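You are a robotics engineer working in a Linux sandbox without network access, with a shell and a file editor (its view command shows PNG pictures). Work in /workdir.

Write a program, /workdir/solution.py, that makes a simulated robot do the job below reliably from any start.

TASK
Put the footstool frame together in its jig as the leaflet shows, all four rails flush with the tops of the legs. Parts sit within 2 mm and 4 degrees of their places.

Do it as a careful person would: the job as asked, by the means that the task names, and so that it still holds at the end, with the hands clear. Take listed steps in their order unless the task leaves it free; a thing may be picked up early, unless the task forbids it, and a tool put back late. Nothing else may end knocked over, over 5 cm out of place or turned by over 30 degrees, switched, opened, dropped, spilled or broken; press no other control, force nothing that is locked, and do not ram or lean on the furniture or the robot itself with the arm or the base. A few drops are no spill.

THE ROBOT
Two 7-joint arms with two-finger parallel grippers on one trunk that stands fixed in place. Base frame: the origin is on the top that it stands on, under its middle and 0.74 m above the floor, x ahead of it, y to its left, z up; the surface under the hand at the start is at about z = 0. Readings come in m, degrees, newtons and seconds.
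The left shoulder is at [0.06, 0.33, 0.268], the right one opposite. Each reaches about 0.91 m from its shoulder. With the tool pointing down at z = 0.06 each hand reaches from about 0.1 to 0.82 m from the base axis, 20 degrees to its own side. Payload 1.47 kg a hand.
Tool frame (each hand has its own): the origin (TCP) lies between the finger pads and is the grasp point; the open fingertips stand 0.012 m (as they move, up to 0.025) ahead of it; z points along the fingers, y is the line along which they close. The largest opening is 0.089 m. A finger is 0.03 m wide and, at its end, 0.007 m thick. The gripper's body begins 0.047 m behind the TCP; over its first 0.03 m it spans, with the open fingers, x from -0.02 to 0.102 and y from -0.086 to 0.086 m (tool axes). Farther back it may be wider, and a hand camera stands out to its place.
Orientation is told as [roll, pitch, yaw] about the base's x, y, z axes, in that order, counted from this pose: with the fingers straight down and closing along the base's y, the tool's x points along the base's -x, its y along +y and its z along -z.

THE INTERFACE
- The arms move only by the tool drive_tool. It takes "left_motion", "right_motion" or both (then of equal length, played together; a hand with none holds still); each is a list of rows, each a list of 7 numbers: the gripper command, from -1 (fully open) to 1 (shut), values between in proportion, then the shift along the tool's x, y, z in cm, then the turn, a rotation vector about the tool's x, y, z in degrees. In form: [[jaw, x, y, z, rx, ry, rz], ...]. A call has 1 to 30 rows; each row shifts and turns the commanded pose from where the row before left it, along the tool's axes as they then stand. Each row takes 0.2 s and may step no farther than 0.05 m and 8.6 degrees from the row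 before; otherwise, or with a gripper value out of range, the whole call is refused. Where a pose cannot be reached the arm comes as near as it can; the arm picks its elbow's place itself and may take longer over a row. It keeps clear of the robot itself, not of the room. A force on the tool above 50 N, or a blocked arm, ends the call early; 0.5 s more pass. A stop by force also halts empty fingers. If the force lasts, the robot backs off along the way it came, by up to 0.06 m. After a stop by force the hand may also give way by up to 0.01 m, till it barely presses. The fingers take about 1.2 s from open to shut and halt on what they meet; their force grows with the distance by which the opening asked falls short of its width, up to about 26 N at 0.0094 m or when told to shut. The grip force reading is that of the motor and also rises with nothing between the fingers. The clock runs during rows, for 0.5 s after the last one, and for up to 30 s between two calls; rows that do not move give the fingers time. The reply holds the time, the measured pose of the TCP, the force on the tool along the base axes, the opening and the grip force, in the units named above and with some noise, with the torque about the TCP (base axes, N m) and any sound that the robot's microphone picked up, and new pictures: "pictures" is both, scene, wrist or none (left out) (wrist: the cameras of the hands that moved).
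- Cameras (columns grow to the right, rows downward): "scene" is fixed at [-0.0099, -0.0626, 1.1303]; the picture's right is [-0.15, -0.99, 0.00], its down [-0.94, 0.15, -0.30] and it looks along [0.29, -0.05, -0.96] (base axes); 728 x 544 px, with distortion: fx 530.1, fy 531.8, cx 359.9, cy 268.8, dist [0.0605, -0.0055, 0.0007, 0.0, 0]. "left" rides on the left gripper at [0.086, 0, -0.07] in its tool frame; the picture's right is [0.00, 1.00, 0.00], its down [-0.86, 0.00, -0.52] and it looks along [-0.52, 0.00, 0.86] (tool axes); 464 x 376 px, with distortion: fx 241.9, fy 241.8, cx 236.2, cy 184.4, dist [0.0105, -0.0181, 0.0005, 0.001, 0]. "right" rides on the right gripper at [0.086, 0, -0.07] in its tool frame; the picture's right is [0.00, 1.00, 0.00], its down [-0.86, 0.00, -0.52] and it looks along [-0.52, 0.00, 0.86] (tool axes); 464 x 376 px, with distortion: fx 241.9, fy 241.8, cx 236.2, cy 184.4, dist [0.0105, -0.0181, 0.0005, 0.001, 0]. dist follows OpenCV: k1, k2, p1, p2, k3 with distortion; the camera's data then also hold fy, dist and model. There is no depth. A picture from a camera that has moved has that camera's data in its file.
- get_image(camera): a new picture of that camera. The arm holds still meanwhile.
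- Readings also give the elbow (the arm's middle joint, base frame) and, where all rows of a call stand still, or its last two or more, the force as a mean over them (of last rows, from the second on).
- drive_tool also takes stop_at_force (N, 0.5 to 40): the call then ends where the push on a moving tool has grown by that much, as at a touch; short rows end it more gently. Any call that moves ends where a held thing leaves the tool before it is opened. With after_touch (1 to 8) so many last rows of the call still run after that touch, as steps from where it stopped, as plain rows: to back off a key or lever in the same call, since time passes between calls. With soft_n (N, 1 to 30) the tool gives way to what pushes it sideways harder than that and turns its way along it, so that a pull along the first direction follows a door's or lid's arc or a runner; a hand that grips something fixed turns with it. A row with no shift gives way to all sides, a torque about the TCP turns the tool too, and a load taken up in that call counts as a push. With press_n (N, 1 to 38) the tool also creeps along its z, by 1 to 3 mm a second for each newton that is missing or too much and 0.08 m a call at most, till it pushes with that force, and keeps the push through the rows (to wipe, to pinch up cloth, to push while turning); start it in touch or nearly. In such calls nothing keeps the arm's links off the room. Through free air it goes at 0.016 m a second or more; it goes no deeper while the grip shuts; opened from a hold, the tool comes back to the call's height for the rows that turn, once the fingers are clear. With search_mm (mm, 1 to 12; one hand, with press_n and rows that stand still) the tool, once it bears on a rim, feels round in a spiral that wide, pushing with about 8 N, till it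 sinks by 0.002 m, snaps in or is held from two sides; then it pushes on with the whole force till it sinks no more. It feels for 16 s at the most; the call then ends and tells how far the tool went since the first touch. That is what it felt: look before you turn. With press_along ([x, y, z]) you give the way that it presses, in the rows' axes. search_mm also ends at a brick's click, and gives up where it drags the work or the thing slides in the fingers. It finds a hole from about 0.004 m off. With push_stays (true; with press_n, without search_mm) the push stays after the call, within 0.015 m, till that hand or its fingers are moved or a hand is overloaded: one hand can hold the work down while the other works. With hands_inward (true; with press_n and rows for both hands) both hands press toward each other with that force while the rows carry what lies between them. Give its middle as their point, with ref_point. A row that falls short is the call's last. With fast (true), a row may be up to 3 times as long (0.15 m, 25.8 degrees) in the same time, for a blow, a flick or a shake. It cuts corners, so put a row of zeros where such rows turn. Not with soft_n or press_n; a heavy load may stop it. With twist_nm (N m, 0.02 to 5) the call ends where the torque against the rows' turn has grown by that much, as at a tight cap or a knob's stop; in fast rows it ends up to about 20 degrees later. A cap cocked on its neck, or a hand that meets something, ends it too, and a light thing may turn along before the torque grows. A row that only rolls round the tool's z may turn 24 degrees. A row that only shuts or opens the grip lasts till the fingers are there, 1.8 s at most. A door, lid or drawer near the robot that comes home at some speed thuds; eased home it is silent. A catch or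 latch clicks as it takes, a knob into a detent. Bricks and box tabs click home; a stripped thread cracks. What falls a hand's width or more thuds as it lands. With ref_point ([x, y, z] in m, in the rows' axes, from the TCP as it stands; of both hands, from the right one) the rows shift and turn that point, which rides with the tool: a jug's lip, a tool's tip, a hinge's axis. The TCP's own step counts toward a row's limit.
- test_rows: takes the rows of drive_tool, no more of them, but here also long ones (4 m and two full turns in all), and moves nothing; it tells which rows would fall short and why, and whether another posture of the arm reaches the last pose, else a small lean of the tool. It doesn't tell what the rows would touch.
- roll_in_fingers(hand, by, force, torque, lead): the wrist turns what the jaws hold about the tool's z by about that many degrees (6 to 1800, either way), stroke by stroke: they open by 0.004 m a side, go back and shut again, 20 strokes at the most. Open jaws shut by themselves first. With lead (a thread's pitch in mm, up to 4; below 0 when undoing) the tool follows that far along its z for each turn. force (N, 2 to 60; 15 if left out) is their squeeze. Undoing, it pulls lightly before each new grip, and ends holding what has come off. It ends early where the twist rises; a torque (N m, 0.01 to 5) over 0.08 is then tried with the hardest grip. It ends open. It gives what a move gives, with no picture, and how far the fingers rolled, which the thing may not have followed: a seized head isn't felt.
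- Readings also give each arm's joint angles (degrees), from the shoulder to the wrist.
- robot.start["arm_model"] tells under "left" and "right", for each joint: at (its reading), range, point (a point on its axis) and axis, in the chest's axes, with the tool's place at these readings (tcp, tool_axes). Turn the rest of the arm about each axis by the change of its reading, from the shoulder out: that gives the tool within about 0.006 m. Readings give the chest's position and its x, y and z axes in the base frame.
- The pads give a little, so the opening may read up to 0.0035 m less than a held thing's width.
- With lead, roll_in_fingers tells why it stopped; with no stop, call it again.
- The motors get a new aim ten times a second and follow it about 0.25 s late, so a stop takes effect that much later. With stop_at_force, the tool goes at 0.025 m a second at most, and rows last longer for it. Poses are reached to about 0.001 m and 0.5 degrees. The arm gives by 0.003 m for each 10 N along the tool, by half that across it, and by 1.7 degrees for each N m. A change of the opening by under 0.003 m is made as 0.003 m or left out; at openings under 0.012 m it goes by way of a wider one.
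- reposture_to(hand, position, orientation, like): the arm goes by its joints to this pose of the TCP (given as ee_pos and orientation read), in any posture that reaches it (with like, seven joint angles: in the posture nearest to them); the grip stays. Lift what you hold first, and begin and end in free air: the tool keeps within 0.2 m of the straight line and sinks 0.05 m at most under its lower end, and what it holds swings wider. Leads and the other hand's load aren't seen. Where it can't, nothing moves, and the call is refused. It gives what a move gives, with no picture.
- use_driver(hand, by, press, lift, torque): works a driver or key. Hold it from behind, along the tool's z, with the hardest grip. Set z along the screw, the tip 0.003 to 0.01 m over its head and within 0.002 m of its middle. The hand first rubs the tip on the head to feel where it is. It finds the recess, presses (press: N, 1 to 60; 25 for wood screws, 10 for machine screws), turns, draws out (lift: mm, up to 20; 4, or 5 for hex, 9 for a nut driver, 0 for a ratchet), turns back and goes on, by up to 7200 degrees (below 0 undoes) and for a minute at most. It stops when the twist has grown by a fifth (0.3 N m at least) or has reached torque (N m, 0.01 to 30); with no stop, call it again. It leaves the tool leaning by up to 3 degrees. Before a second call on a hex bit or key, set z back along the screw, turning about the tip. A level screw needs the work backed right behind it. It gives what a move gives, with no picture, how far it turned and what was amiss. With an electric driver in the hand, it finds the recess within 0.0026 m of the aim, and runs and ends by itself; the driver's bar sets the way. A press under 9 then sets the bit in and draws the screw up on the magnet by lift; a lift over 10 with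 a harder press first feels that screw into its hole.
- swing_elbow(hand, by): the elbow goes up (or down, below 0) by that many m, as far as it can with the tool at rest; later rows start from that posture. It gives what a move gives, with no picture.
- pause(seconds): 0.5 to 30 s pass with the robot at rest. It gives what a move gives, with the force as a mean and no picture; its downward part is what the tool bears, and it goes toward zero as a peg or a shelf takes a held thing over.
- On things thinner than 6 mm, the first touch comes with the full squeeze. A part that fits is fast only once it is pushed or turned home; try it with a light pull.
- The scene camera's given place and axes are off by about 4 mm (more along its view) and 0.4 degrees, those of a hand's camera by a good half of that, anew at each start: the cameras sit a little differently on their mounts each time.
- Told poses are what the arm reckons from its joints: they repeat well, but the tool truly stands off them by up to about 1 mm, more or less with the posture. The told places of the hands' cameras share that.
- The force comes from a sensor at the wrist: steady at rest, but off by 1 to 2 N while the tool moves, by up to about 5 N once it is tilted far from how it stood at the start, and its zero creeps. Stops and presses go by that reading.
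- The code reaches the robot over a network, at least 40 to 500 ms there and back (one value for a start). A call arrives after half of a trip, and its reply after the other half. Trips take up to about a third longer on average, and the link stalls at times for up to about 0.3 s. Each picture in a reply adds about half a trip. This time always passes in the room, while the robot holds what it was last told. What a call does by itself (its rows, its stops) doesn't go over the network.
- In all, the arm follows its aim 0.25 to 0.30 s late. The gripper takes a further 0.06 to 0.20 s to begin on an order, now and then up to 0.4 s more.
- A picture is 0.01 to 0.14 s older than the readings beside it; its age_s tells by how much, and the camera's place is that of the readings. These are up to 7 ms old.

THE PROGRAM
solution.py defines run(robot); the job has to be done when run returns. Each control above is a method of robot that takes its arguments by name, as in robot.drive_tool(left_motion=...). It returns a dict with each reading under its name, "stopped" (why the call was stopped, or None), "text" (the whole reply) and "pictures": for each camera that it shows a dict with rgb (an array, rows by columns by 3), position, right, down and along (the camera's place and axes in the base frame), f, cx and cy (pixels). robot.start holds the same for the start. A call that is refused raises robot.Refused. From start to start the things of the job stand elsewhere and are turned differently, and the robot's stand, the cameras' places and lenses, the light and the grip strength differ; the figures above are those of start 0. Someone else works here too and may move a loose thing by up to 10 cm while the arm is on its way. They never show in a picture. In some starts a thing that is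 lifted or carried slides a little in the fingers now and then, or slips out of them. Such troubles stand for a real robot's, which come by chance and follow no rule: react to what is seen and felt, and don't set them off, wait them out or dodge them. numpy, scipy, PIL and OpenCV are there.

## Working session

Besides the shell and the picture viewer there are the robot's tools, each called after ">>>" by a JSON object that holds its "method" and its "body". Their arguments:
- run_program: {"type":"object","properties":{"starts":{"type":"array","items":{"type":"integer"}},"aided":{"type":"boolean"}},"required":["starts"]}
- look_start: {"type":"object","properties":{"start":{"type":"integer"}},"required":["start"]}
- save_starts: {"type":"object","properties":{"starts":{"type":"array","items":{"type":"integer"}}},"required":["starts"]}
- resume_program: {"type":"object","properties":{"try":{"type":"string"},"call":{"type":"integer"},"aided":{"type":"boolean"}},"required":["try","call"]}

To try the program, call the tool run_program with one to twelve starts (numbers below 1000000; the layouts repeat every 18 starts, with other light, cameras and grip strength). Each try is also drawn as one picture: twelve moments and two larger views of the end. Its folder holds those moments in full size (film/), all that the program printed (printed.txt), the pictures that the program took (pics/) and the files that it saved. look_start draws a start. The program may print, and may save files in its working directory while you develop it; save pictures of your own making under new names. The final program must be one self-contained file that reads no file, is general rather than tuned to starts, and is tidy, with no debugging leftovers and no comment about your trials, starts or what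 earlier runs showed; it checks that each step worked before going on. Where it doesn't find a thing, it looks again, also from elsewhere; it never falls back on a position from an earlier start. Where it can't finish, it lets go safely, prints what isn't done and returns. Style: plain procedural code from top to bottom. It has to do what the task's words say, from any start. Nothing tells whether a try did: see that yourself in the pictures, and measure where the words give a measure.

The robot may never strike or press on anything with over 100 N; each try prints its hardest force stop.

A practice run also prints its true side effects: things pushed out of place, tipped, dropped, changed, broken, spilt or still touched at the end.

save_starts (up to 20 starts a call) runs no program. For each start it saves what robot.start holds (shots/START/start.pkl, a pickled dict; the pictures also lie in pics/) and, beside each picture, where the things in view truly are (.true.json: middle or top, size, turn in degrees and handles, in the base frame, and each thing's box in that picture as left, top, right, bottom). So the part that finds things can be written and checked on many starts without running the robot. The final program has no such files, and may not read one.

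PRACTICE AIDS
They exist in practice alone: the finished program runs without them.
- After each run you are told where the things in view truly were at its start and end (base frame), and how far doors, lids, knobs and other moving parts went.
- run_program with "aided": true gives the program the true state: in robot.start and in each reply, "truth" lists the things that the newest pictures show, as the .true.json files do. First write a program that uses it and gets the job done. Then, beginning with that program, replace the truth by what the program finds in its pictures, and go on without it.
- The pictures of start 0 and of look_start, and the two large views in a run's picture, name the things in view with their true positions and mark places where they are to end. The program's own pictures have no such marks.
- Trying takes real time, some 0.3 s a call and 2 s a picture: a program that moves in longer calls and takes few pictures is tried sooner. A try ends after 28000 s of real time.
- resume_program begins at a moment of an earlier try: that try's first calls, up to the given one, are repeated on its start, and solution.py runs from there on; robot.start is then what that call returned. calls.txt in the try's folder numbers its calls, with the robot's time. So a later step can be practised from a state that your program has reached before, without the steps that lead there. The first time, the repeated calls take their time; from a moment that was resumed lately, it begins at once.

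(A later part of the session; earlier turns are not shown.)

```bash
cd /workdir && cat src/5_task.py
```

```text
# ---------------------------------------------------------------- looking

OPEN = 0.0888
SURVEY = [(-40, 0.30, 0.42, 0, 15), (0, 0.36, 0.42, 0, 15), (35, 0.36, 0.42, 0, 15), (72, 0.30, 0.42, 0, 15),
          (50, 0.34, 0.40, 110, 5), (-20, 0.36, 0.40, -80, 5)]
SECOND_SURVEY = [(-70, 0.30, 0.36, 0, 10), (-30, 0.42, 0.36, 0, 20), (15, 0.46, 0.38, 0, 20), (50, 0.46, 0.36, 0, 10),
                 (60, 0.32, 0.34, 60, 0), (10, 0.26, 0.34, -60, 0)]


def look(job, hand, tag=''):
    job["reading"] = job["robot"].pause(seconds=0.5)
    view = make_view(job, hand, job["robot"].get_image(camera=hand)["pictures"][hand], opening_of(job, hand))
    view["reading"] = tool_of(job, hand)
    keep(tag, view, job)  # dev
    return view


def commanded(view, tool):
    """The pose to ask for so that the tool comes to a pose found in this view."""
    return view["reading"] @ inv(view["tool"]) @ tool


def park(job, hand):
    """Take an empty hand out of the way, and bring its arm back to the usual posture."""
    goal = pose_by_base(job, hand, *PARK)
    if not close(job["aim"][hand], goal, 0.01, 3) and not travel(job, hand, goal):
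        return False
    if np.abs(np.degrees(joints_of(job, hand)) - job["parked"][hand + "_joint angles"]).max() > 12:
        note('reposture', hand, np.degrees(joints_of(job, hand)))  # dev
        reposture(job, hand, goal)
    return True


def tour(job, stations):
    """Views from both hands at the given stations."""
    views = []
    for hand in HANDS:
        park(job, other_hand(hand))
        set_jaw(job, hand, OPEN)
        for station in stations:
            if follow_route(job, hand, pose_by_base(job, hand, *station)):
                views.append(look(job, hand, 'tour'))
        park(job, hand)
    return views


def remeasure(job, views, part):
    """Fit a seated part anew; returns the share of its edges found."""
    kind, pose, others = part["kind"], part["pose"], bodies_of(job, part)
    if kind == "long":
        pose = best_shift(views, [(kind, pose)], others, np.outer(steps(0.003, 0.00025), pose[:3, 0])) @ pose
    spreads = (0.0007, 0.0007, 0.0003 * len(views) ** 0.5, 0.15, 0.15, 1 if kind == "leg" else 0.4)
    pose, share, count = refine(views, kind, pose, spreads, others, (2, 1.5))
    note('remeasure', kind, show(inv(job["jig"]) @ pose), round(share, 2), count)  # dev
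    if share > 0.45 and count > 40:
        part["pose"] = pose
    return share


def is_home(job, part, play):
    """Whether a part sits in a seat and flush, with nothing missing beneath it. Until a short rail holds it, a long
    rail has to be true enough lengthwise to take one."""
    kind, pose = part["kind"], part["pose"]
    if any(open_seats(job, other) for other in kinds_before(kind)):
        return False
    seat = min(seats(job, kind), key=lambda seat: apart(seat, pose)[0])
    level = np.mean([leg["pose"][2, 3] for leg in parts_in(job, "seated", "leg")]) + LEG_HEIGHT / 2
    proud = outline(part)[:, 2].max() - (job["jig"][2, 3] + FRAME_TOP if kind == "leg" else level)
    astray = abs((inv(fitted_seat(job, kind, seat)) @ pose)[0, 3]) > play
    note('home?', kind, round(apart(seat, pose)[0] * 1000, 1), round(proud * 1000, 1), show(inv(fitted_seat(job, kind, seat)) @ pose))  # dev
    return apart(seat, pose)[0] < 0.003 and proud < 0.002 and not (kind == "long" and astray and len(open_seats(job, "short")) == 2)


def take_stock(job, views):
    """Work out from the views what sits in the jig and where the other parts are."""
    job["parts"] = parts_in(job, "seated")
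    job["parts"] = [part for part in job["parts"] if remeasure(job, views, part) > 0.6]
    for kind in COUNT:
        for seat in open_seats(job, kind):
            part = {"kind": kind, "pose": seat, "state": "seated"}
            if remeasure(job, views, part) > 0.65:
                job["parts"].append(part)
    find_parts(job, views)
    for part in parts_in(job, "loose"):
        if any(apart(seat, part["pose"])[0] < 0.003 for seat in open_seats(job, part["kind"])) and part["pose"][2, 2] > 0.99:
            part["state"] = "seated"
    for kind in COUNT:
        for part in parts_in(job, "seated", kind):
            part["state"] = "seated" if is_home(job, part, 0.0012) else "loose"


def survey(job):
    """Find everything afresh, looking from more places if something is missing."""
    views = []
    for stations in (SURVEY, SECOND_SURVEY):
        views += tour(job, stations)
        if job["jig"] is None:
            find_jig(job, views)
        if job["jig"] is None:
            continue
        if job["leaflet"] is None:
            job["leaflet"] = find_leaflet(views)
        take_stock(job, views)
        if len(job["parts"]) == sum(COUNT.values()):
            return


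def recheck(job, view, part):
    """Fit a loose part anew in a close view; it counts as lost if it is no longer there."""
    pose, share, count = refine([view], part["kind"], part["pose"], (0.003, 0.003, 0.0005, 0.15, 0.15, 2),
                                bodies_of(job, part), (5, 3, 2, 1.5))
    note('recheck', part["kind"], show(inv(part["pose"]) @ pose), round(share, 2), count)  # dev
    if count > 30 and share > 0.45:
        part["pose"] = pose
        return True
    if count > 60 and share < 0.25:
        part["state"] = "lost"
    return False


# ---------------------------------------------------------------- taking and letting go

def holds(job, hand):
    return abs(opening_of(job, hand) + 0.001 - job["load"][hand]["width"]) < 0.004


def measure_grip(view, part, spreads, reaches, start):
    """A held part's pose in the tool frame, and the share of its edges found there."""
    pose, share, count = refine([view], part["kind"], view["tool"] @ start, spreads, reaches=reaches, frame=view["tool"])
    return inv(view["tool"]) @ pose, share * (count > 15)


def follow_grip(view, part):
    """Keep track of a held part that may have slid or turned in the fingers; returns whether it was seen."""
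    kind, before = part["kind"], part["grip"]
    slides = np.array([shift(x, 0, z) @ turn(Y, pitch) @ before for x in steps(0.024, 0.002)
                       for z in np.arange(-0.004, 0.035, 0.002) for pitch in {*steps(8, 2), *steps(24, 4)}])
    blurred = dict(view, edges=cv2.GaussianBlur(view["edges"], (0, 0), 2.5))
    starts, fits = [before], []
    for slide in slides[np.argsort(-match_scores([blurred], kind, view["tool"] @ slides, 1))[:300]]:
        if len(starts) < 12 and not any(close(inv(slide), inv(start), 0.003, 3) for start in starts):
            starts.append(slide)
    for start in starts:
        grip, share = measure_grip(view, part, (0.003, 0.0003, 0.003, 0.1, 2, 0.15), (5, 3, 2, 1.5), start)
        change = np.dot(apart(inv(grip), inv(before)), (2, 0.004))
        fits.append((share + 0.025 * evidence(view, kind, view["tool"] @ grip) - change + 0.04 * (start is before), share, grip))
    _, share, grip = max(fits, key=lambda fit: fit[0])
    note('grip', show(grip @ inv(before)), round(share, 2), 'local', show(fits[0][2] @ inv(before)), round(fits[0][1], 2))  # dev
    if close(inv(grip), inv(before), 0.0012, 0.8):
        grip, share = measure_grip(view, part, (0.0005, 0.0003, 0.0002, 0.1, 0.15, 0.15), (2, 1.5), before)
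    if share > 0.45:
        part["grip"], part["pose"] = grip, view["tool"] @ grip
    return share > 0.45


def back_away(job, hand):
    drive(job, hand, [job["aim"][hand] @ shift(z=-0.01)], step=0.005)
    drive(job, hand, [job["aim"][hand] @ shift(z=0.01 - BACK_OFF)], step=0.02)


def let_go(job, hand, opening):
    """Open the fingers and draw them off the part."""
    part, job["load"][hand] = job["load"][hand], None
    set_jaw(job, hand, part["width"] + 0.006)
    if opening > part["width"] + 0.009:
        set_jaw(job, hand, opening)
    back_away(job, hand)


def close_on(job, hand, part, grasp, loose):
    """Grip a part that lies between the fingers and see how it sits; returns whether it is held. A part that lay
    loose on something uneven, or hung in the air, may have turned to suit the fingers."""
    set_jaw(job, hand, 0)
    part["grip"], part["width"] = inv(grasp), gripped_width(part["kind"], grasp)
    job["load"][hand] = part
    view = look(job, hand, 'gripped')
    start = inv(view["tool"]) @ part["pose"]
    start[1, 3] = part["grip"][1, 3]
    spreads = (0.002, 0.001, 0.001, 0.3, 0.7, 0.5) if loose else (0.002, 0.001, 0.0005, 0.2, 0.2, 0.5)
    part["grip"], share = measure_grip(view, part, spreads, (5, 3, 2, 1.5), start)
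    note('gripped', opening_of(job, hand), job["reading"][hand + "_grip_force"], show(part["grip"]), round(share, 2), force_of(job, hand))  # dev
    return holds(job, hand)


def take(job, move):
    """Pick up a part; returns whether it is in the hand."""
    hand, part, grasp = move["hand"], move["part"], move["grasp"]
    set_jaw(job, hand, move["opening"])
    if not travel(job, hand, part["pose"] @ grasp @ shift(z=-BACK_OFF)) or not in_reach(job, hand, [part["pose"] @ grasp]):
        return False
    view = look(job, hand, 'above')
    near = [other for other in parts_in(job, "loose") if other is not part and apart(other["pose"], part["pose"])[0] < 0.2]
    for other in near:
        recheck(job, view, other)
    if not recheck(job, view, part) or any(other["state"] == "lost" for other in near):
        part["state"] = "lost"
        return False
    goal, underside = commanded(view, part["pose"] @ grasp), outline(part)[:, 2]
    drive(job, hand, [goal @ shift(z=-BACK_OFF)])
    if drive(job, hand, [goal], step=0.005, stop_at_force=6) and recheck(job, look(job, hand, 'around'), part):
        if close_on(job, hand, part, grasp, np.abs(part["pose"][2, :3]).max() < 0.9997 or underside.min() > 0.003):
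            part["state"] = "held"
            return drive(job, hand, [raised(job["aim"][hand], 0.015 + min(0.03, underside.min()))], step=0.005) and holds(job, hand)
        job["load"][hand] = None
        set_jaw(job, hand, move["opening"])
    part["state"] = "lost"
    back_away(job, hand)
    return False


def lower(job, hand, level, step, force):
    """Go straight down to a height of the TCP, or until the push has grown by a force; returns what is left to go."""
    aim = job["aim"][hand]
    if aim[2, 3] > level:
        drive(job, hand, [raised(aim, level - aim[2, 3])], step=step, stop_at_force=force)
    note('lower', round((aim[2, 3] - level) * 1000, 1), '->', round((tool_of(job, hand)[2, 3] - level) * 1000, 1), force_of(job, hand), job["reading"][hand + "_wrist_torque"])  # dev
    return tool_of(job, hand)[2, 3] - level


def lower_to_rest(job, hand, level, force):
    """Go down until the load rests on something; returns how far above the expected height that is."""
    if lower(job, hand, level + 0.003, 0.002, force) > 0.002:
        return lower(job, hand, level - 0.003, 0.0007, 3) - 0.003
    return lower(job, hand, level - 0.004, 0.0007, 4) - 0.004


def stand_down(job, hand, spot, opening):
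    """Put the held part on a spot of the table; returns whether it rests there."""
    part = job["load"][hand]
    if not travel(job, hand, raised(spot, 0.03) @ inv(part["grip"])) or not holds(job, hand):
        return False
    view = look(job, hand, 'spot')
    follow_grip(view, part)
    goal = commanded(view, spot @ inv(part["grip"]))
    if not drive(job, hand, [raised(goal, 0.02)], step=0.01, degrees=3) or not holds(job, hand):
        return False
    lower_to_rest(job, hand, goal[2, 3], 5)
    part["pose"], part["state"] = spot, "loose"
    let_go(job, hand, opening)
    return recheck(job, look(job, hand, 'stood'), part)


def pass_over(job, giver, pose, grasp):
    """Pass the held part, brought to a pose in the air, to the other hand; returns whether that one has it now."""
    part, taker = job["load"][giver], other_hand(giver)
    if not travel(job, giver, pose @ inv(part["grip"])) or not holds(job, giver):
        return False
    if not follow_grip(look(job, giver, 'offer'), part):
        return False
    offered = dict(part, state="loose")
    job["parts"].append(offered)
    set_jaw(job, taker, gripped_width(part["kind"], grasp) + 0.025)
    ready = travel(job, taker, part["pose"] @ grasp @ shift(z=-BACK_OFF))
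    job["parts"].pop()
    if not ready:
        return False
    for back in (0.04, 0.0, 0.0):
        view = look(job, taker, 'meet')
        pose, share, count = refine([view], part["kind"], part["pose"], (0.002, 0.002, 0.002, 1, 1, 1), reaches=(6, 4, 2, 1.5))
        note('meet', show(inv(part["pose"]) @ pose), share, count)  # dev
        part["pose"] = pose
        if share < 0.4 or not holds(job, giver) \
                or not drive(job, taker, [commanded(view, pose @ grasp @ shift(z=-back))], step=0.005, stop_at_force=5):
            back_away(job, taker)
            return False
    if not close_on(job, taker, part, grasp, True):
        let_go(job, taker, OPEN)
        part.update(offered, state="held")
        return False
    job["load"][giver] = offered
    let_go(job, giver, offered["width"] + 0.02)
    return park(job, giver) and holds(job, taker)


def empty_hand(job, hand):
    """Put what a hand still holds on a free spot of the table, or else gently down where it is."""
    part = job["load"][hand]
    if holds(job, hand):
        drive(job, hand, [raised(job["aim"][hand], 0.04)], step=0.005, stop_at_force=10)
        park(job, other_hand(hand))
        follow_grip(look(job, hand, 'empty'), part)
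        for spot in itertools.islice(any_spots(with_hands_parked(job), hand, part, inv(part["grip"])), 8):
            if not holds(job, hand):
                break
            stand_down(job, hand, spot, part["width"] + 0.02)
            if job["load"][hand] is None:
                return
    if holds(job, hand):
        lower(job, hand, 0.0, 0.005, 4)
        let_go(job, hand, part["width"] + 0.01)
    else:
        note('DROPPED', hand, part["kind"], show(tool_of(job, hand)))  # dev
        job["load"][hand] = None
        drive(job, hand, [raised(job["aim"][hand], 0.06)], step=0.02)
    part["state"] = "lost"


# ---------------------------------------------------------------- seating

RIM = {"leg": JIG_TOP - POCKET_FLOOR, "long": RAIL_HEIGHT, "short": RAIL_HEIGHT}


def fitted_seat(job, kind, seat, notches=0.25):
    """A seat moved to suit the parts that are in the jig; a short rail goes by the legs' slots and, with the given
    weight, by the long rails' notches."""
    if kind == "leg":
        return seat
    slots = [moved(part["pose"], [[0, 0, LEG_HEIGHT / 2 - RAIL_HEIGHT / 2]])[0] for part in parts_in(job, "seated", "leg")]
    crossings = [notch for part in parts_in(job, "seated", "long")
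                 for notch in moved(part["pose"], np.outer([-1, 1], NOTCH_AT["long"] * X))]
    joints = []
    for end in moved(seat, np.outer([-1, 1], NOTCH_AT[kind] * X)):
        nearest = [min(points, key=lambda point: np.linalg.norm(point - end)) for points in (slots, crossings) if points]
        joints.append(nearest[0] if kind == "long" else np.average(nearest, axis=0, weights=(1 - notches, notches)))
    way = joints[1] - joints[0]
    return shift(*np.mean(joints, axis=0)[:2], seat[2, 3]) @ turn(Z, np.degrees(np.arctan2(way[1], way[0])))


def sight_seat(job, hand):
    """A view placed against the jig, with the held part and the parts close below measured in it."""
    part, view = job["load"][hand], look(job, hand, 'seat')
    if not holds(job, hand) or not follow_grip(view, part):
        return None
    locate(job, view)
    part["pose"] = view["tool"] @ part["grip"]
    for other in parts_in(job, "seated"):
        if part["kind"] != "leg" and apart(other["pose"], view["camera"])[0] < 0.23:
            remeasure(job, [view], other)
    return view


def pass_rim(job, hand, seat):
    """Ease the held part past the rim of its seat, looking again and aiming a little differently each time that it
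    is held up. Returns the last view, or None if it does not go in."""
    part = job["load"][hand]
    kind = part["kind"]
    for attempt in range(8):
        view = sight_seat(job, hand)
        if view is None:
            return None
        aside = 0.00035 * np.sqrt(attempt) * np.exp(2.4j * attempt)
        target = fitted_seat(job, kind, seat)
        hover = commanded(view, raised(target, RIM[kind] + 0.003) @ shift(aside.real, aside.imag) @ inv(part["grip"]))
        drive(job, hand, [raised(hover, 0.008)], step=0.01, degrees=3)
        drive(job, hand, [hover], step=0.003, stop_at_force=4)
        free = force_of(job, hand)[2]
        def err(): return show(inv(target) @ view["tool"] @ inv(view["reading"]) @ tool_of(job, hand) @ part["grip"])  # dev
        before = err(), job["reading"][hand + "_wrist_torque"]  # dev
        left = lower(job, hand, hover[2, 3] - 0.011, 0.001, 6)
        note('TAP', kind, attempt, *before, err(), job["reading"]["stopped"] is not None, round(force_of(job, hand)[2] - free, 1), job["reading"][hand + "_wrist_torque"])  # dev
        if not holds(job, hand):
            return None
        if left < 0.0015 and not job["reading"]["stopped"] and force_of(job, hand)[2] - free < 2.5:
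            return view
        drive(job, hand, [raised(job["aim"][hand], hover[2, 3] + 0.012 - job["aim"][hand][2, 3])], step=0.004)
    return None


def line_up(job, hand, seat, height):
    """Slide a rail that is in the legs' slots until its notches stand true; returns the last view."""
    part = job["load"][hand]
    for attempt in range(5):
        view = sight_seat(job, hand)
        if view is None:
            return None
        target = raised(fitted_seat(job, part["kind"], seat, 0.75), height)
        off = inv(target) @ part["pose"]
        note('line up', show(off), force_of(job, hand))  # dev
        if abs(off[0, 3]) < 0.0003 and abs(off[2, 0]) < 0.015 or attempt == 4:
            return view
        drive(job, hand, [commanded(view, target @ inv(part["grip"]))], step=0.002, degrees=1, stop_at_force=6)


def confirm_seat(job, hand, part):
    """Look at a part that was just put in, and at its neighbours; returns whether it is seen in its seat."""
    set_jaw(job, hand, OPEN)
    view = look(job, hand, 'seated')
    locate(job, view)
    for other in parts_in(job, "seated"):
        if other is not part and apart(other["pose"], part["pose"])[0] < 0.14:
            remeasure(job, [view], other)
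    return remeasure(job, [view], part) > 0.55


def press_home(job, hand, part):
    """Press a rail down with the shut fingers, just inside each of its two joints."""
    set_jaw(job, hand, 0)
    ends = np.array([-1, 1]) * (NOTCH_AT[part["kind"]] - 0.04) * np.sign(part["pose"][:3, 0] @ -job["aim"][hand][:3, 0])
    facing = turn(Z, 0 if part["pose"][:3, 0] @ job["aim"][hand][:3, 0] < 0 else 180) @ DOWN
    for end in (*ends[::-1], ends[1]):
        touch = part["pose"] @ shift(end, 0, RAIL_HEIGHT / 2 + fingertip(0)) @ facing
        if drive(job, hand, [raised(touch, 0.045)], step=0.02, degrees=5):
            lower(job, hand, touch[2, 3] - 0.006, 0.003, 16)
        drive(job, hand, [raised(touch, 0.045)], step=0.01)


def seat_load(job, hand):
    """Put the held part into a seat and let go; returns whether it is in."""
    part = job["load"][hand]
    kind = part["kind"]
    seat, cost = best_seat(with_hands_parked(job), hand, part, inv(part["grip"]))
    if not np.isfinite(cost) or not travel(job, hand, raised(seat, RIM[kind] + CLEARANCE) @ inv(part["grip"])):
        return False
    view = pass_rim(job, hand, seat)
    if view is not None and kind != "leg":
        height = 0.005 + (kind == "short") * RAIL_HEIGHT / 2
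        lower(job, hand, commanded(view, raised(seat, height) @ inv(part["grip"]))[2, 3], 0.002, 8)
        view = line_up(job, hand, seat, height)
    if view is None:
        return False
    target = fitted_seat(job, kind, seat, 0.75)
    proud = lower_to_rest(job, hand, commanded(view, target @ inv(part["grip"]))[2, 3], 9)
    note('PROUD', kind, round(proud * 1000, 1))  # dev
    part["pose"], part["state"] = target, "seated"
    let_go(job, hand, part["width"] + 0.02)
    if proud < 0.002 and confirm_seat(job, hand, part):
        return True
    if kind != "leg":
        press_home(job, hand, part)
    return confirm_seat(job, hand, part) and proud < 0.002


# ---------------------------------------------------------------- the job

def carry_out(job, move):
    hand = move["hand"]
    note('MOVE', hand, move["part"]["kind"], show(move["part"]["pose"]), show(move["grasp"]), round(move["cost"], 1), move["opening"], list(move)[5:])  # dev
    if not park(job, other_hand(hand)) or not take(job, move):
        return False
    if "spot" in move:
        return stand_down(job, hand, move["spot"], move["opening"])
    if "meeting" in move:
        if not pass_over(job, hand, *move["meeting"]):
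            return False
        hand = other_hand(hand)
    return seat_load(job, hand)


def same_move(a, b):
    return a["hand"] == b["hand"] and close(a["part"]["pose"] @ a["grasp"], b["part"]["pose"] @ b["grasp"], 0.008, 6)


def assemble(job):
    """Seat the parts in the leaflet's order. After a setback, and at the end, everything is looked at afresh."""
    failed, surveyed = [], True
    for _ in range(45):
        if _time.time() - _T0 > _CAP: return note('CAP')  # dev
        kind = next((kind for kind in COUNT if open_seats(job, kind)), None)
        moves = possible_moves(job, kind) if kind else ()
        move = next((move for move in moves if not any(same_move(move, other) for other in failed)), None)
        if move is None and surveyed:
            return
        if move is not None:
            before, surveyed = dict(move["part"]), False
            if carry_out(job, move):
                continue
            note('FAILED')  # dev
            if "grip" not in move["part"] or move["part"]["grip"] is before.get("grip"):
                failed.append(dict(move, part=before))
                if move["part"]["state"] == before["state"] and not job["reading"]["stopped"]:
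                    continue
            for hand in HANDS:
                if job["load"][hand] is not None:
                    empty_hand(job, hand)
        survey(job)
        surveyed = True


def run(robot):
    job = {"robot": robot, "reading": robot.start, "arms": {hand: arm_model(robot.start, hand) for hand in HANDS},
           "jig": None, "leaflet": None, "parts": [], "load": dict.fromkeys(HANDS), "jaw": dict.fromkeys(HANDS, -1.0),
           "camera_error": dict.fromkeys(HANDS, np.eye(4))}
    job["aim"] = {hand: tool_of(job, hand) for hand in HANDS}
    job["parked"] = {hand + "_joint angles": np.degrees(postures(job["arms"][hand], [pose_by_base(job, hand, *PARK)])[0][0])
                     for hand in HANDS}
    _JOB['job'] = job  # dev
    try:  # dev
        work(job)
    finally:  # dev
        dump()  # dev


def work(job):
    for hand in HANDS:
        drive(job, hand, [raised(job["aim"][hand], PARK[2] - job["aim"][hand][2, 3])])
    for hand in HANDS:
        reposture(job, hand, pose_by_base(job, hand, *PARK))
    survey(job)
    if job["jig"] is None:
        print("Not done: the jig was not found.")
        return
    assemble(job)
    for hand in HANDS:
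        park(job, hand)
    missing = [f"{len(open_seats(job, kind))} {NAMES[kind]}" for kind in COUNT if open_seats(job, kind)]
    print("Not done, still to be seated: " + ", ".join(missing) if missing else "The frame is together in its jig.")
```

View /workdir/start0/pics/000_scene.png

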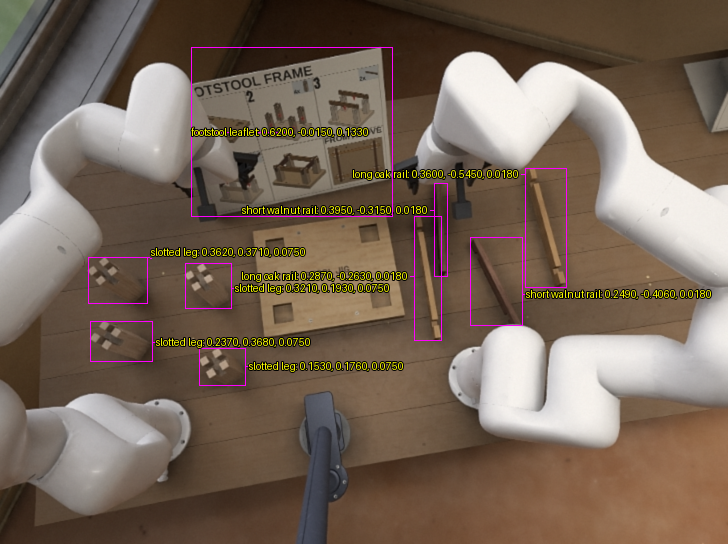

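```bash
cd /workdir && cat lib.py data.py g7.py g5.py g1.py p1.py; ls runs runs/014_start1 | head -60
```

```text
import os
os.environ['OMP_NUM_THREADS']=os.environ['OPENBLAS_NUM_THREADS']='1'
for f in ('0_dev','1_base','2_arm','3_vision','4_plan','5_task'):
    if os.path.exists(f'/workdir/src/{f}.py'): exec(compile(open(f'/workdir/src/{f}.py').read(),f,'exec'))
from data import *
import pickle,glob,json,numpy as np
np.set_printoptions(precision=3,suppress=True,linewidth=170)
RUNS=sorted(glob.glob('runs/00[678]_start*'),key=lambda r:int(r.split('start')[1])%18)
NAME={'slotted leg':'leg','long oak rail':'long','short walnut rail':'short','footstool leaflet':'leaflet'}
def truth(k):
    T=[]
    for f in glob.glob(f'shots/{k%18}/pics/*.true.json'):
        for t in json.load(open(f))['things']:
            if t['name'] in NAME and not any(np.allclose(t['centre'],u[1],atol=.003) for u in T): T.append((NAME[t['name']],np.array(t['centre']),t['yaw']))
    if k%18==15 and sum(t[0]=='short' for t in T)<2: T.append(('short',np.array([0.196,-0.224,0.018]),-19.))
    return T
def log(r): return pickle.load(open(r+'/log.pkl','rb'))
def num(r): return int(r.split('start')[1])
from g1 import *
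N=[]
def note(*a): N.append(a)
for r in sys.argv[1:]:
    print(r)
    for e in log('runs/'+r):
        if e['tag']!='seated': continue
        job=e['job'];v=view_of(e)
        near=lambda p:np.linalg.norm((p['pose']-v['tool'])[:2,3])
        rails=[p for p in parts_in(job,'seated') if p['kind']!='leg']
        if not rails: continue
        but=min(rails,key=near)
        if near(but)>0.06: continue
        N.clear();ok=locate(job,v,but)
        for o in parts_in(job,'seated'):
            if o is not but and apart(o['pose'],but['pose'])[0]<0.14: remeasure(job,[v],o)
        sh=remeasure(job,[v],but);is_home(job,but,0.001)
        print('%4.0f'%e['reading']['t'],*N[0],'| %.2f'%sh,*N[-1])
from g1 import *
import time
def note(*a): pass
def edge_support(view, kind, poses, index):
    shape = SHAPES[kind]
    edges = shape["edge"][index]
    seen = agreement(view, moved(poses, shape["points"][index]), shape["tangents"][index] @ np.swapaxes(poses[..., :3, :3], -1, -2))
    return seen, np.bincount(edges)[edges] ** -0.6

def evidence(view, kind, pose):
    index = visible_edges(view, kind, pose, ())[0]
    if len(index) == 0:
        return 0.0
    seen, weights = edge_support(view, kind, pose[None], index)
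    return (seen[0] - 0.2) @ weights

def follow2(view, part, verbose=False):
    kind, spreads = part["kind"], (0.003, 0.0003, 0.003, 0.1, 2, 0.15)
    slides = np.array([shift(x, 0, z) @ turn(Y, pitch) @ part["grip"] for x in steps(0.024, 0.002)
                       for z in np.arange(-0.004, 0.031, 0.002) for pitch in [*steps(10, 2), *range(-60, -10, 4), *range(12, 61, 4)]])
    soft = dict(view, edges=cv2.GaussianBlur(view["edges"], (0, 0), 2.5))
    scores = match_scores([soft], kind, view["tool"] @ slides, 1)
    starts = [part["grip"]]
    for k in np.argsort(-scores)[:300]:
        if len(starts) < 12 and not any(close(inv(slides[k]), inv(start), 0.003, 3) for start in starts):
            starts.append(slides[k])
    fits = [measure_grip(view, part, spreads, (5, 3, 2, 1.5), start) for start in starts]
    ev = [evidence(view, kind, view["tool"] @ grip) for grip, _ in fits]
    if verbose:
        for (g,s),e_ in zip(fits,ev): print('      ',show(g@inv(part['grip'])),round(s,2),round(e_,1))
    return fits, ev
if __name__=='__main__':
  for r in sys.argv[1:]:
    print(r);last=None
    for e in log('runs/'+r):
        job=e['job'];ld=job['load'][e['hand']]
        first=last=='gripped';last=e['tag']
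        if e['tag'] not in('seat','spot','offer','empty') or not first or ld is None: continue
        v=view_of(e);t=time.time()
        fits,ev=follow2(v,ld);t=time.time()-t
        k=int(np.argmax(ev));far=[j for j in range(len(fits)) if not close(inv(fits[j][0]),inv(fits[k][0]),0.002,2)]
        j=max(far,key=lambda j:ev[j])
        f=lambda k:'%s %.2f %.1f'%(show(fits[k][0]@inv(ld['grip'])),fits[k][1],ev[k])
        print('%4.0f %5s'%(e['reading']['t'],ld['kind']),'%.1f'%ev[0],k,f(k),' // ',f(j),'%.1fs'%t,flush=True)
from lib import *
import sys
def view_of(e):
    return make_view(e['job'],e['hand'],e['picture'],e['opening'])
def draw_on(im,view,kind,pose,col,s=2,others=()):
    idx,px,_=visible_edges(view,kind,pose,list(others))
    for p in px: cv2.circle(im,(int((p.real+.5)*s),int((p.imag+.5)*s)),1,col,-1)
def big(e,s=2): return cv2.resize(e['picture']['rgb'][...,::-1].copy(),None,fx=s,fy=s,interpolation=cv2.INTER_CUBIC)
def sheet(ims,cols,out):
    H,W=ims[0].shape[:2];M=np.zeros((-(-len(ims)//cols)*H,cols*W,3),np.uint8)
    for k,im in enumerate(ims): M[k//cols*H:k//cols*H+H,k%cols*W:k%cols*W+W]=im
    cv2.imwrite(out,M)
if __name__=='__main__':
    ims=[]
    for a in sys.argv[1:]:
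        r,ts=a.split(':');L=log('runs/'+r)
        for t in map(float,ts.split(',')):
            e=min(L,key=lambda e:abs(e['reading']['t']-t));v=view_of(e);im=big(e,1.5)
            ld=e['job']['load'][e['hand']]
            if ld is not None: draw_on(im,v,ld['kind'],v['tool']@ld['grip'],(0,255,0),1.5)
            cv2.putText(im,'%s %.0f %s'%(r,e['reading']['t'],e['tag']),(5,20),0,0.6,(0,255,255),2);ims.append(im)
    sheet(ims,min(2,len(ims)),'tmp/a.png')
exec(open('lib.py').read())
import sys,time
def load_job(k):
    job=pickle.load(open(f'tmp/job{k}.pkl','rb'));st=pickle.load(open(f'shots/{k}/start.pkl','rb'))
    job.update(arms={h:arm_model(st,h) for h in HANDS},reading=st,load={h:None for h in HANDS})
    job['parked']={h+'_joint angles':np.degrees(postures(job['arms'][h],[pose_by_base(job,h,*PARK)])[0][0]) for h in HANDS}
    return with_hands_parked(job)
def carry(job,h,p,g,goal,start=None):
    st=p['state'];p['state']='held';p['grip']=inv(g);job['load'][h]=p
    j=with_hand_at(job,h,joints_of(job,h),gripped_width(p['kind'],g))
    start=raised(p['pose']@g,0.02) if start is None else start
    t0=time.time();r=plan_route(j,h,start,goal@g);dt=time.time()-t0
    p['state']=st;job['load'][h]=None
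    if r is None: return '[NOROUTE %.0fs]'%dt
    P=polyline([start]+r,0.005,2);b=moved(P@inv(g),skin(SHAPES[p['kind']]['bounds'][None],1))[...,2].min(1)
    return '[len%.0f hi%.0f max%.0f n%d %.0fs]'%(len(P)*.5,(b>0.08).sum()*.5,b.max()*100,len(r),dt)
def plan_all(job,k):
    s=f'{k}:';t0=time.time()
    for it in range(20):
        kind=next((kind for kind in COUNT if open_seats(job,kind)),None)
        if kind is None: break
        t1=time.time();m=next(possible_moves(job,kind),None);t1=time.time()-t1
        if m is None: s+=f" NONE({kind})";break
        p=m['part'];g=m['grasp'];t=p['pose']@g;h=m['hand']
        s+=f"\n   {t1:.0f}s {p['kind']}({p['pose'][0,3]:.2f},{p['pose'][1,3]:.2f}) {h[0]}{m['cost']:.0f}/{(m['opening']*1000):.0f}"+(f"p{np.degrees(np.arccos(-t[2,2])):.0f}" if t[2,2]>-0.99 else '')
        j=with_hand_at(job,h,joints_of(job,h),m['opening'])
        if plan_route(j,h,pose_by_base(job,h,*PARK),t@shift(z=-BACK_OFF)) is None: s+=' NOAPPROACH'
        if 'spot' in m:
            s+=f"->spot{show(m['spot'])}"+carry(job,h,p,g,raised(m['spot'],0.03));p['pose']=m['spot'];p['state']='loose';continue
        start=None
        if 'meeting' in m:
            P,g2=m['meeting'];s+='PASS'+show(P)+show(g)+show(g2)+carry(job,h,p,g,P);h=other_hand(h);g=g2;start=P@g
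        seat=best_seat(job,h,p,g)[0]
        s+=f" ->({seat[0,3]:.2f},{seat[1,3]:.2f})"+carry(job,h,p,g,raised(seat,{'leg':0.034}.get(kind,0.056)),start)
        p['pose']=seat;p['state']='seated'
    print(s,'%.0fs'%(time.time()-t0),flush=True)
if __name__=='__main__':
  for k in map(int,sys.argv[1:]): plan_all(load_job(k),k)
runs:
002_start0
004_start0
005_start0
006_start1
007_start108
007_start110
007_start111
007_start112
007_start113
007_start114
007_start115
007_start116
007_start117
008_start118
008_start119
008_start120
008_start121
008_start122
008_start123
008_start124
008_start125
009_start9
010_start9
011_start0
011_start9
012_start0
012_start1
012_start2
012_start9
013_start0
014_start0
014_start1
014_start17
014_start2
014_start3
014_start5

runs/014_start1:
calls.txt
film
film.png
log.pkl
pics
printed.txt
solution.py
```

```bash
cd /workdir && sed -i '1s/.*/exec(open("lib.py").read())/' g1.py && sed -i '1s/.*/exec(open("g1.py").read().split("if __name__")[0])/' g7.py g5.py && (time python g7.py 014_start1 014_start0 014_start2 014_start3) 2>&1 | tail -40
```

```text
014_start1
 378 locate (1.1 -0.9 0.7 | -0.08 -0.07 -0.05) 0.77 355 | 0.89 home? long 1.0 0.1 (1.0 0.4 0.0 | 0.01 -0.01 -179.99)
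 434 locate (0.6 -0.3 0.6 | 0.07 0.07 0.01) 0.84 514 | 0.96 home? long 0.6 0.1 (0.6 0.2 -0.0 | -0.01 -0.03 0.02)
 511 locate (-0.1 0.3 -0.5 | 0.10 0.05 -0.02) 0.73 315 | 0.62 home? short 0.7 0.1 (-0.1 0.8 0.0 | 0.01 -0.00 179.92)
 718 locate (1.3 -0.1 0.4 | 0.07 -0.08 0.04) 0.66 463 | 0.88 home? long 2.3 -0.4 (1.9 -0.2 0.0 | -0.00 -0.01 -179.89)
 783 locate (0.0 -0.5 1.4 | -0.10 -0.03 0.06) 0.57 508 | 0.75 home? short 1.9 -0.4 (1.1 -0.1 -0.0 | 0.00 0.01 0.09)
 842 locate (1.7 -1.2 -0.2 | -0.12 -0.05 -0.13) 0.65 501 | 0.80 home? short 1.1 -0.4 (0.6 0.0 -0.0 | -0.00 0.02 0.03)
014_start0
 370 locate (0.4 -0.3 0.1 | -0.15 0.03 0.01) 0.88 393 | 0.86 home? long 0.5 0.2 (0.3 0.2 -0.0 | 0.01 0.02 -179.93)
 423 locate (0.3 -0.7 -0.3 | -0.12 0.01 0.01) 0.84 472 | 0.87 home? long 0.4 0.3 (0.7 0.2 0.1 | -0.00 0.01 0.06)
 479 locate (0.7 0.5 -0.4 | 0.11 0.03 -0.01) 0.88 533 | 0.94 home? short 0.3 0.2 (0.5 -0.1 0.0 | -0.01 -0.01 -179.91)
 536 locate (1.0 0.4 -0.3 | 0.01 0.05 -0.04) 0.88 511 | 0.86 home? short 0.4 0.4 (-0.2 0.1 -0.0 | 0.00 -0.02 179.82)
014_start2
 363 locate (1.0 0.5 1.1 | 0.01 -0.01 -0.02) 0.87 393 | 0.86 home? long 0.4 0.1 (0.8 0.2 -0.1 | -0.00 -0.07 -0.01)
 419 locate (2.6 0.6 0.5 | 0.03 -0.14 -0.04) 0.84 483 | 0.94 home? long 1.3 0.3 (1.3 0.2 0.1 | 0.00 -0.03 -179.93)
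 602 locate (0.7 -0.0 0.9 | 0.02 -0.09 0.06) 0.95 330 | 0.93 home? short 0.4 -0.3 (0.3 -0.2 -0.0 | -0.01 -0.00 -179.99)
 876 locate (0.5 -0.1 1.2 | 0.02 -0.02 0.11) 0.91 356 | 0.87 home? short 0.7 -0.4 (-0.0 -0.3 0.0 | -0.01 0.00 179.84)
014_start3
 383 locate (0.3 -0.5 0.0 | -0.10 0.02 0.04) 0.96 384 | 0.87 home? long 0.8 0.4 (0.7 -0.1 0.1 | 0.00 0.03 -0.08)
 480 locate (0.2 -0.8 0.9 | -0.17 0.01 -0.01) 0.94 462 | 0.86 home? long 0.7 0.4 (0.7 0.1 -0.0 | 0.00 0.01 -179.99)
 538 locate (0.2 -0.4 0.1 | 0.02 0.06 0.02) 0.86 511 | 0.98 home? short 0.2 0.3 (0.2 -0.1 -0.0 | -0.01 -0.01 -179.97)
 593 locate (-0.4 -0.0 0.3 | 0.02 0.15 0.02) 0.93 553 | 0.87 home? short 0.2 0.5 (0.1 -0.1 -0.0 | 0.00 -0.02 -0.14)

real	0m2.872s
user	0m2.625s
sys	0m0.202s
```

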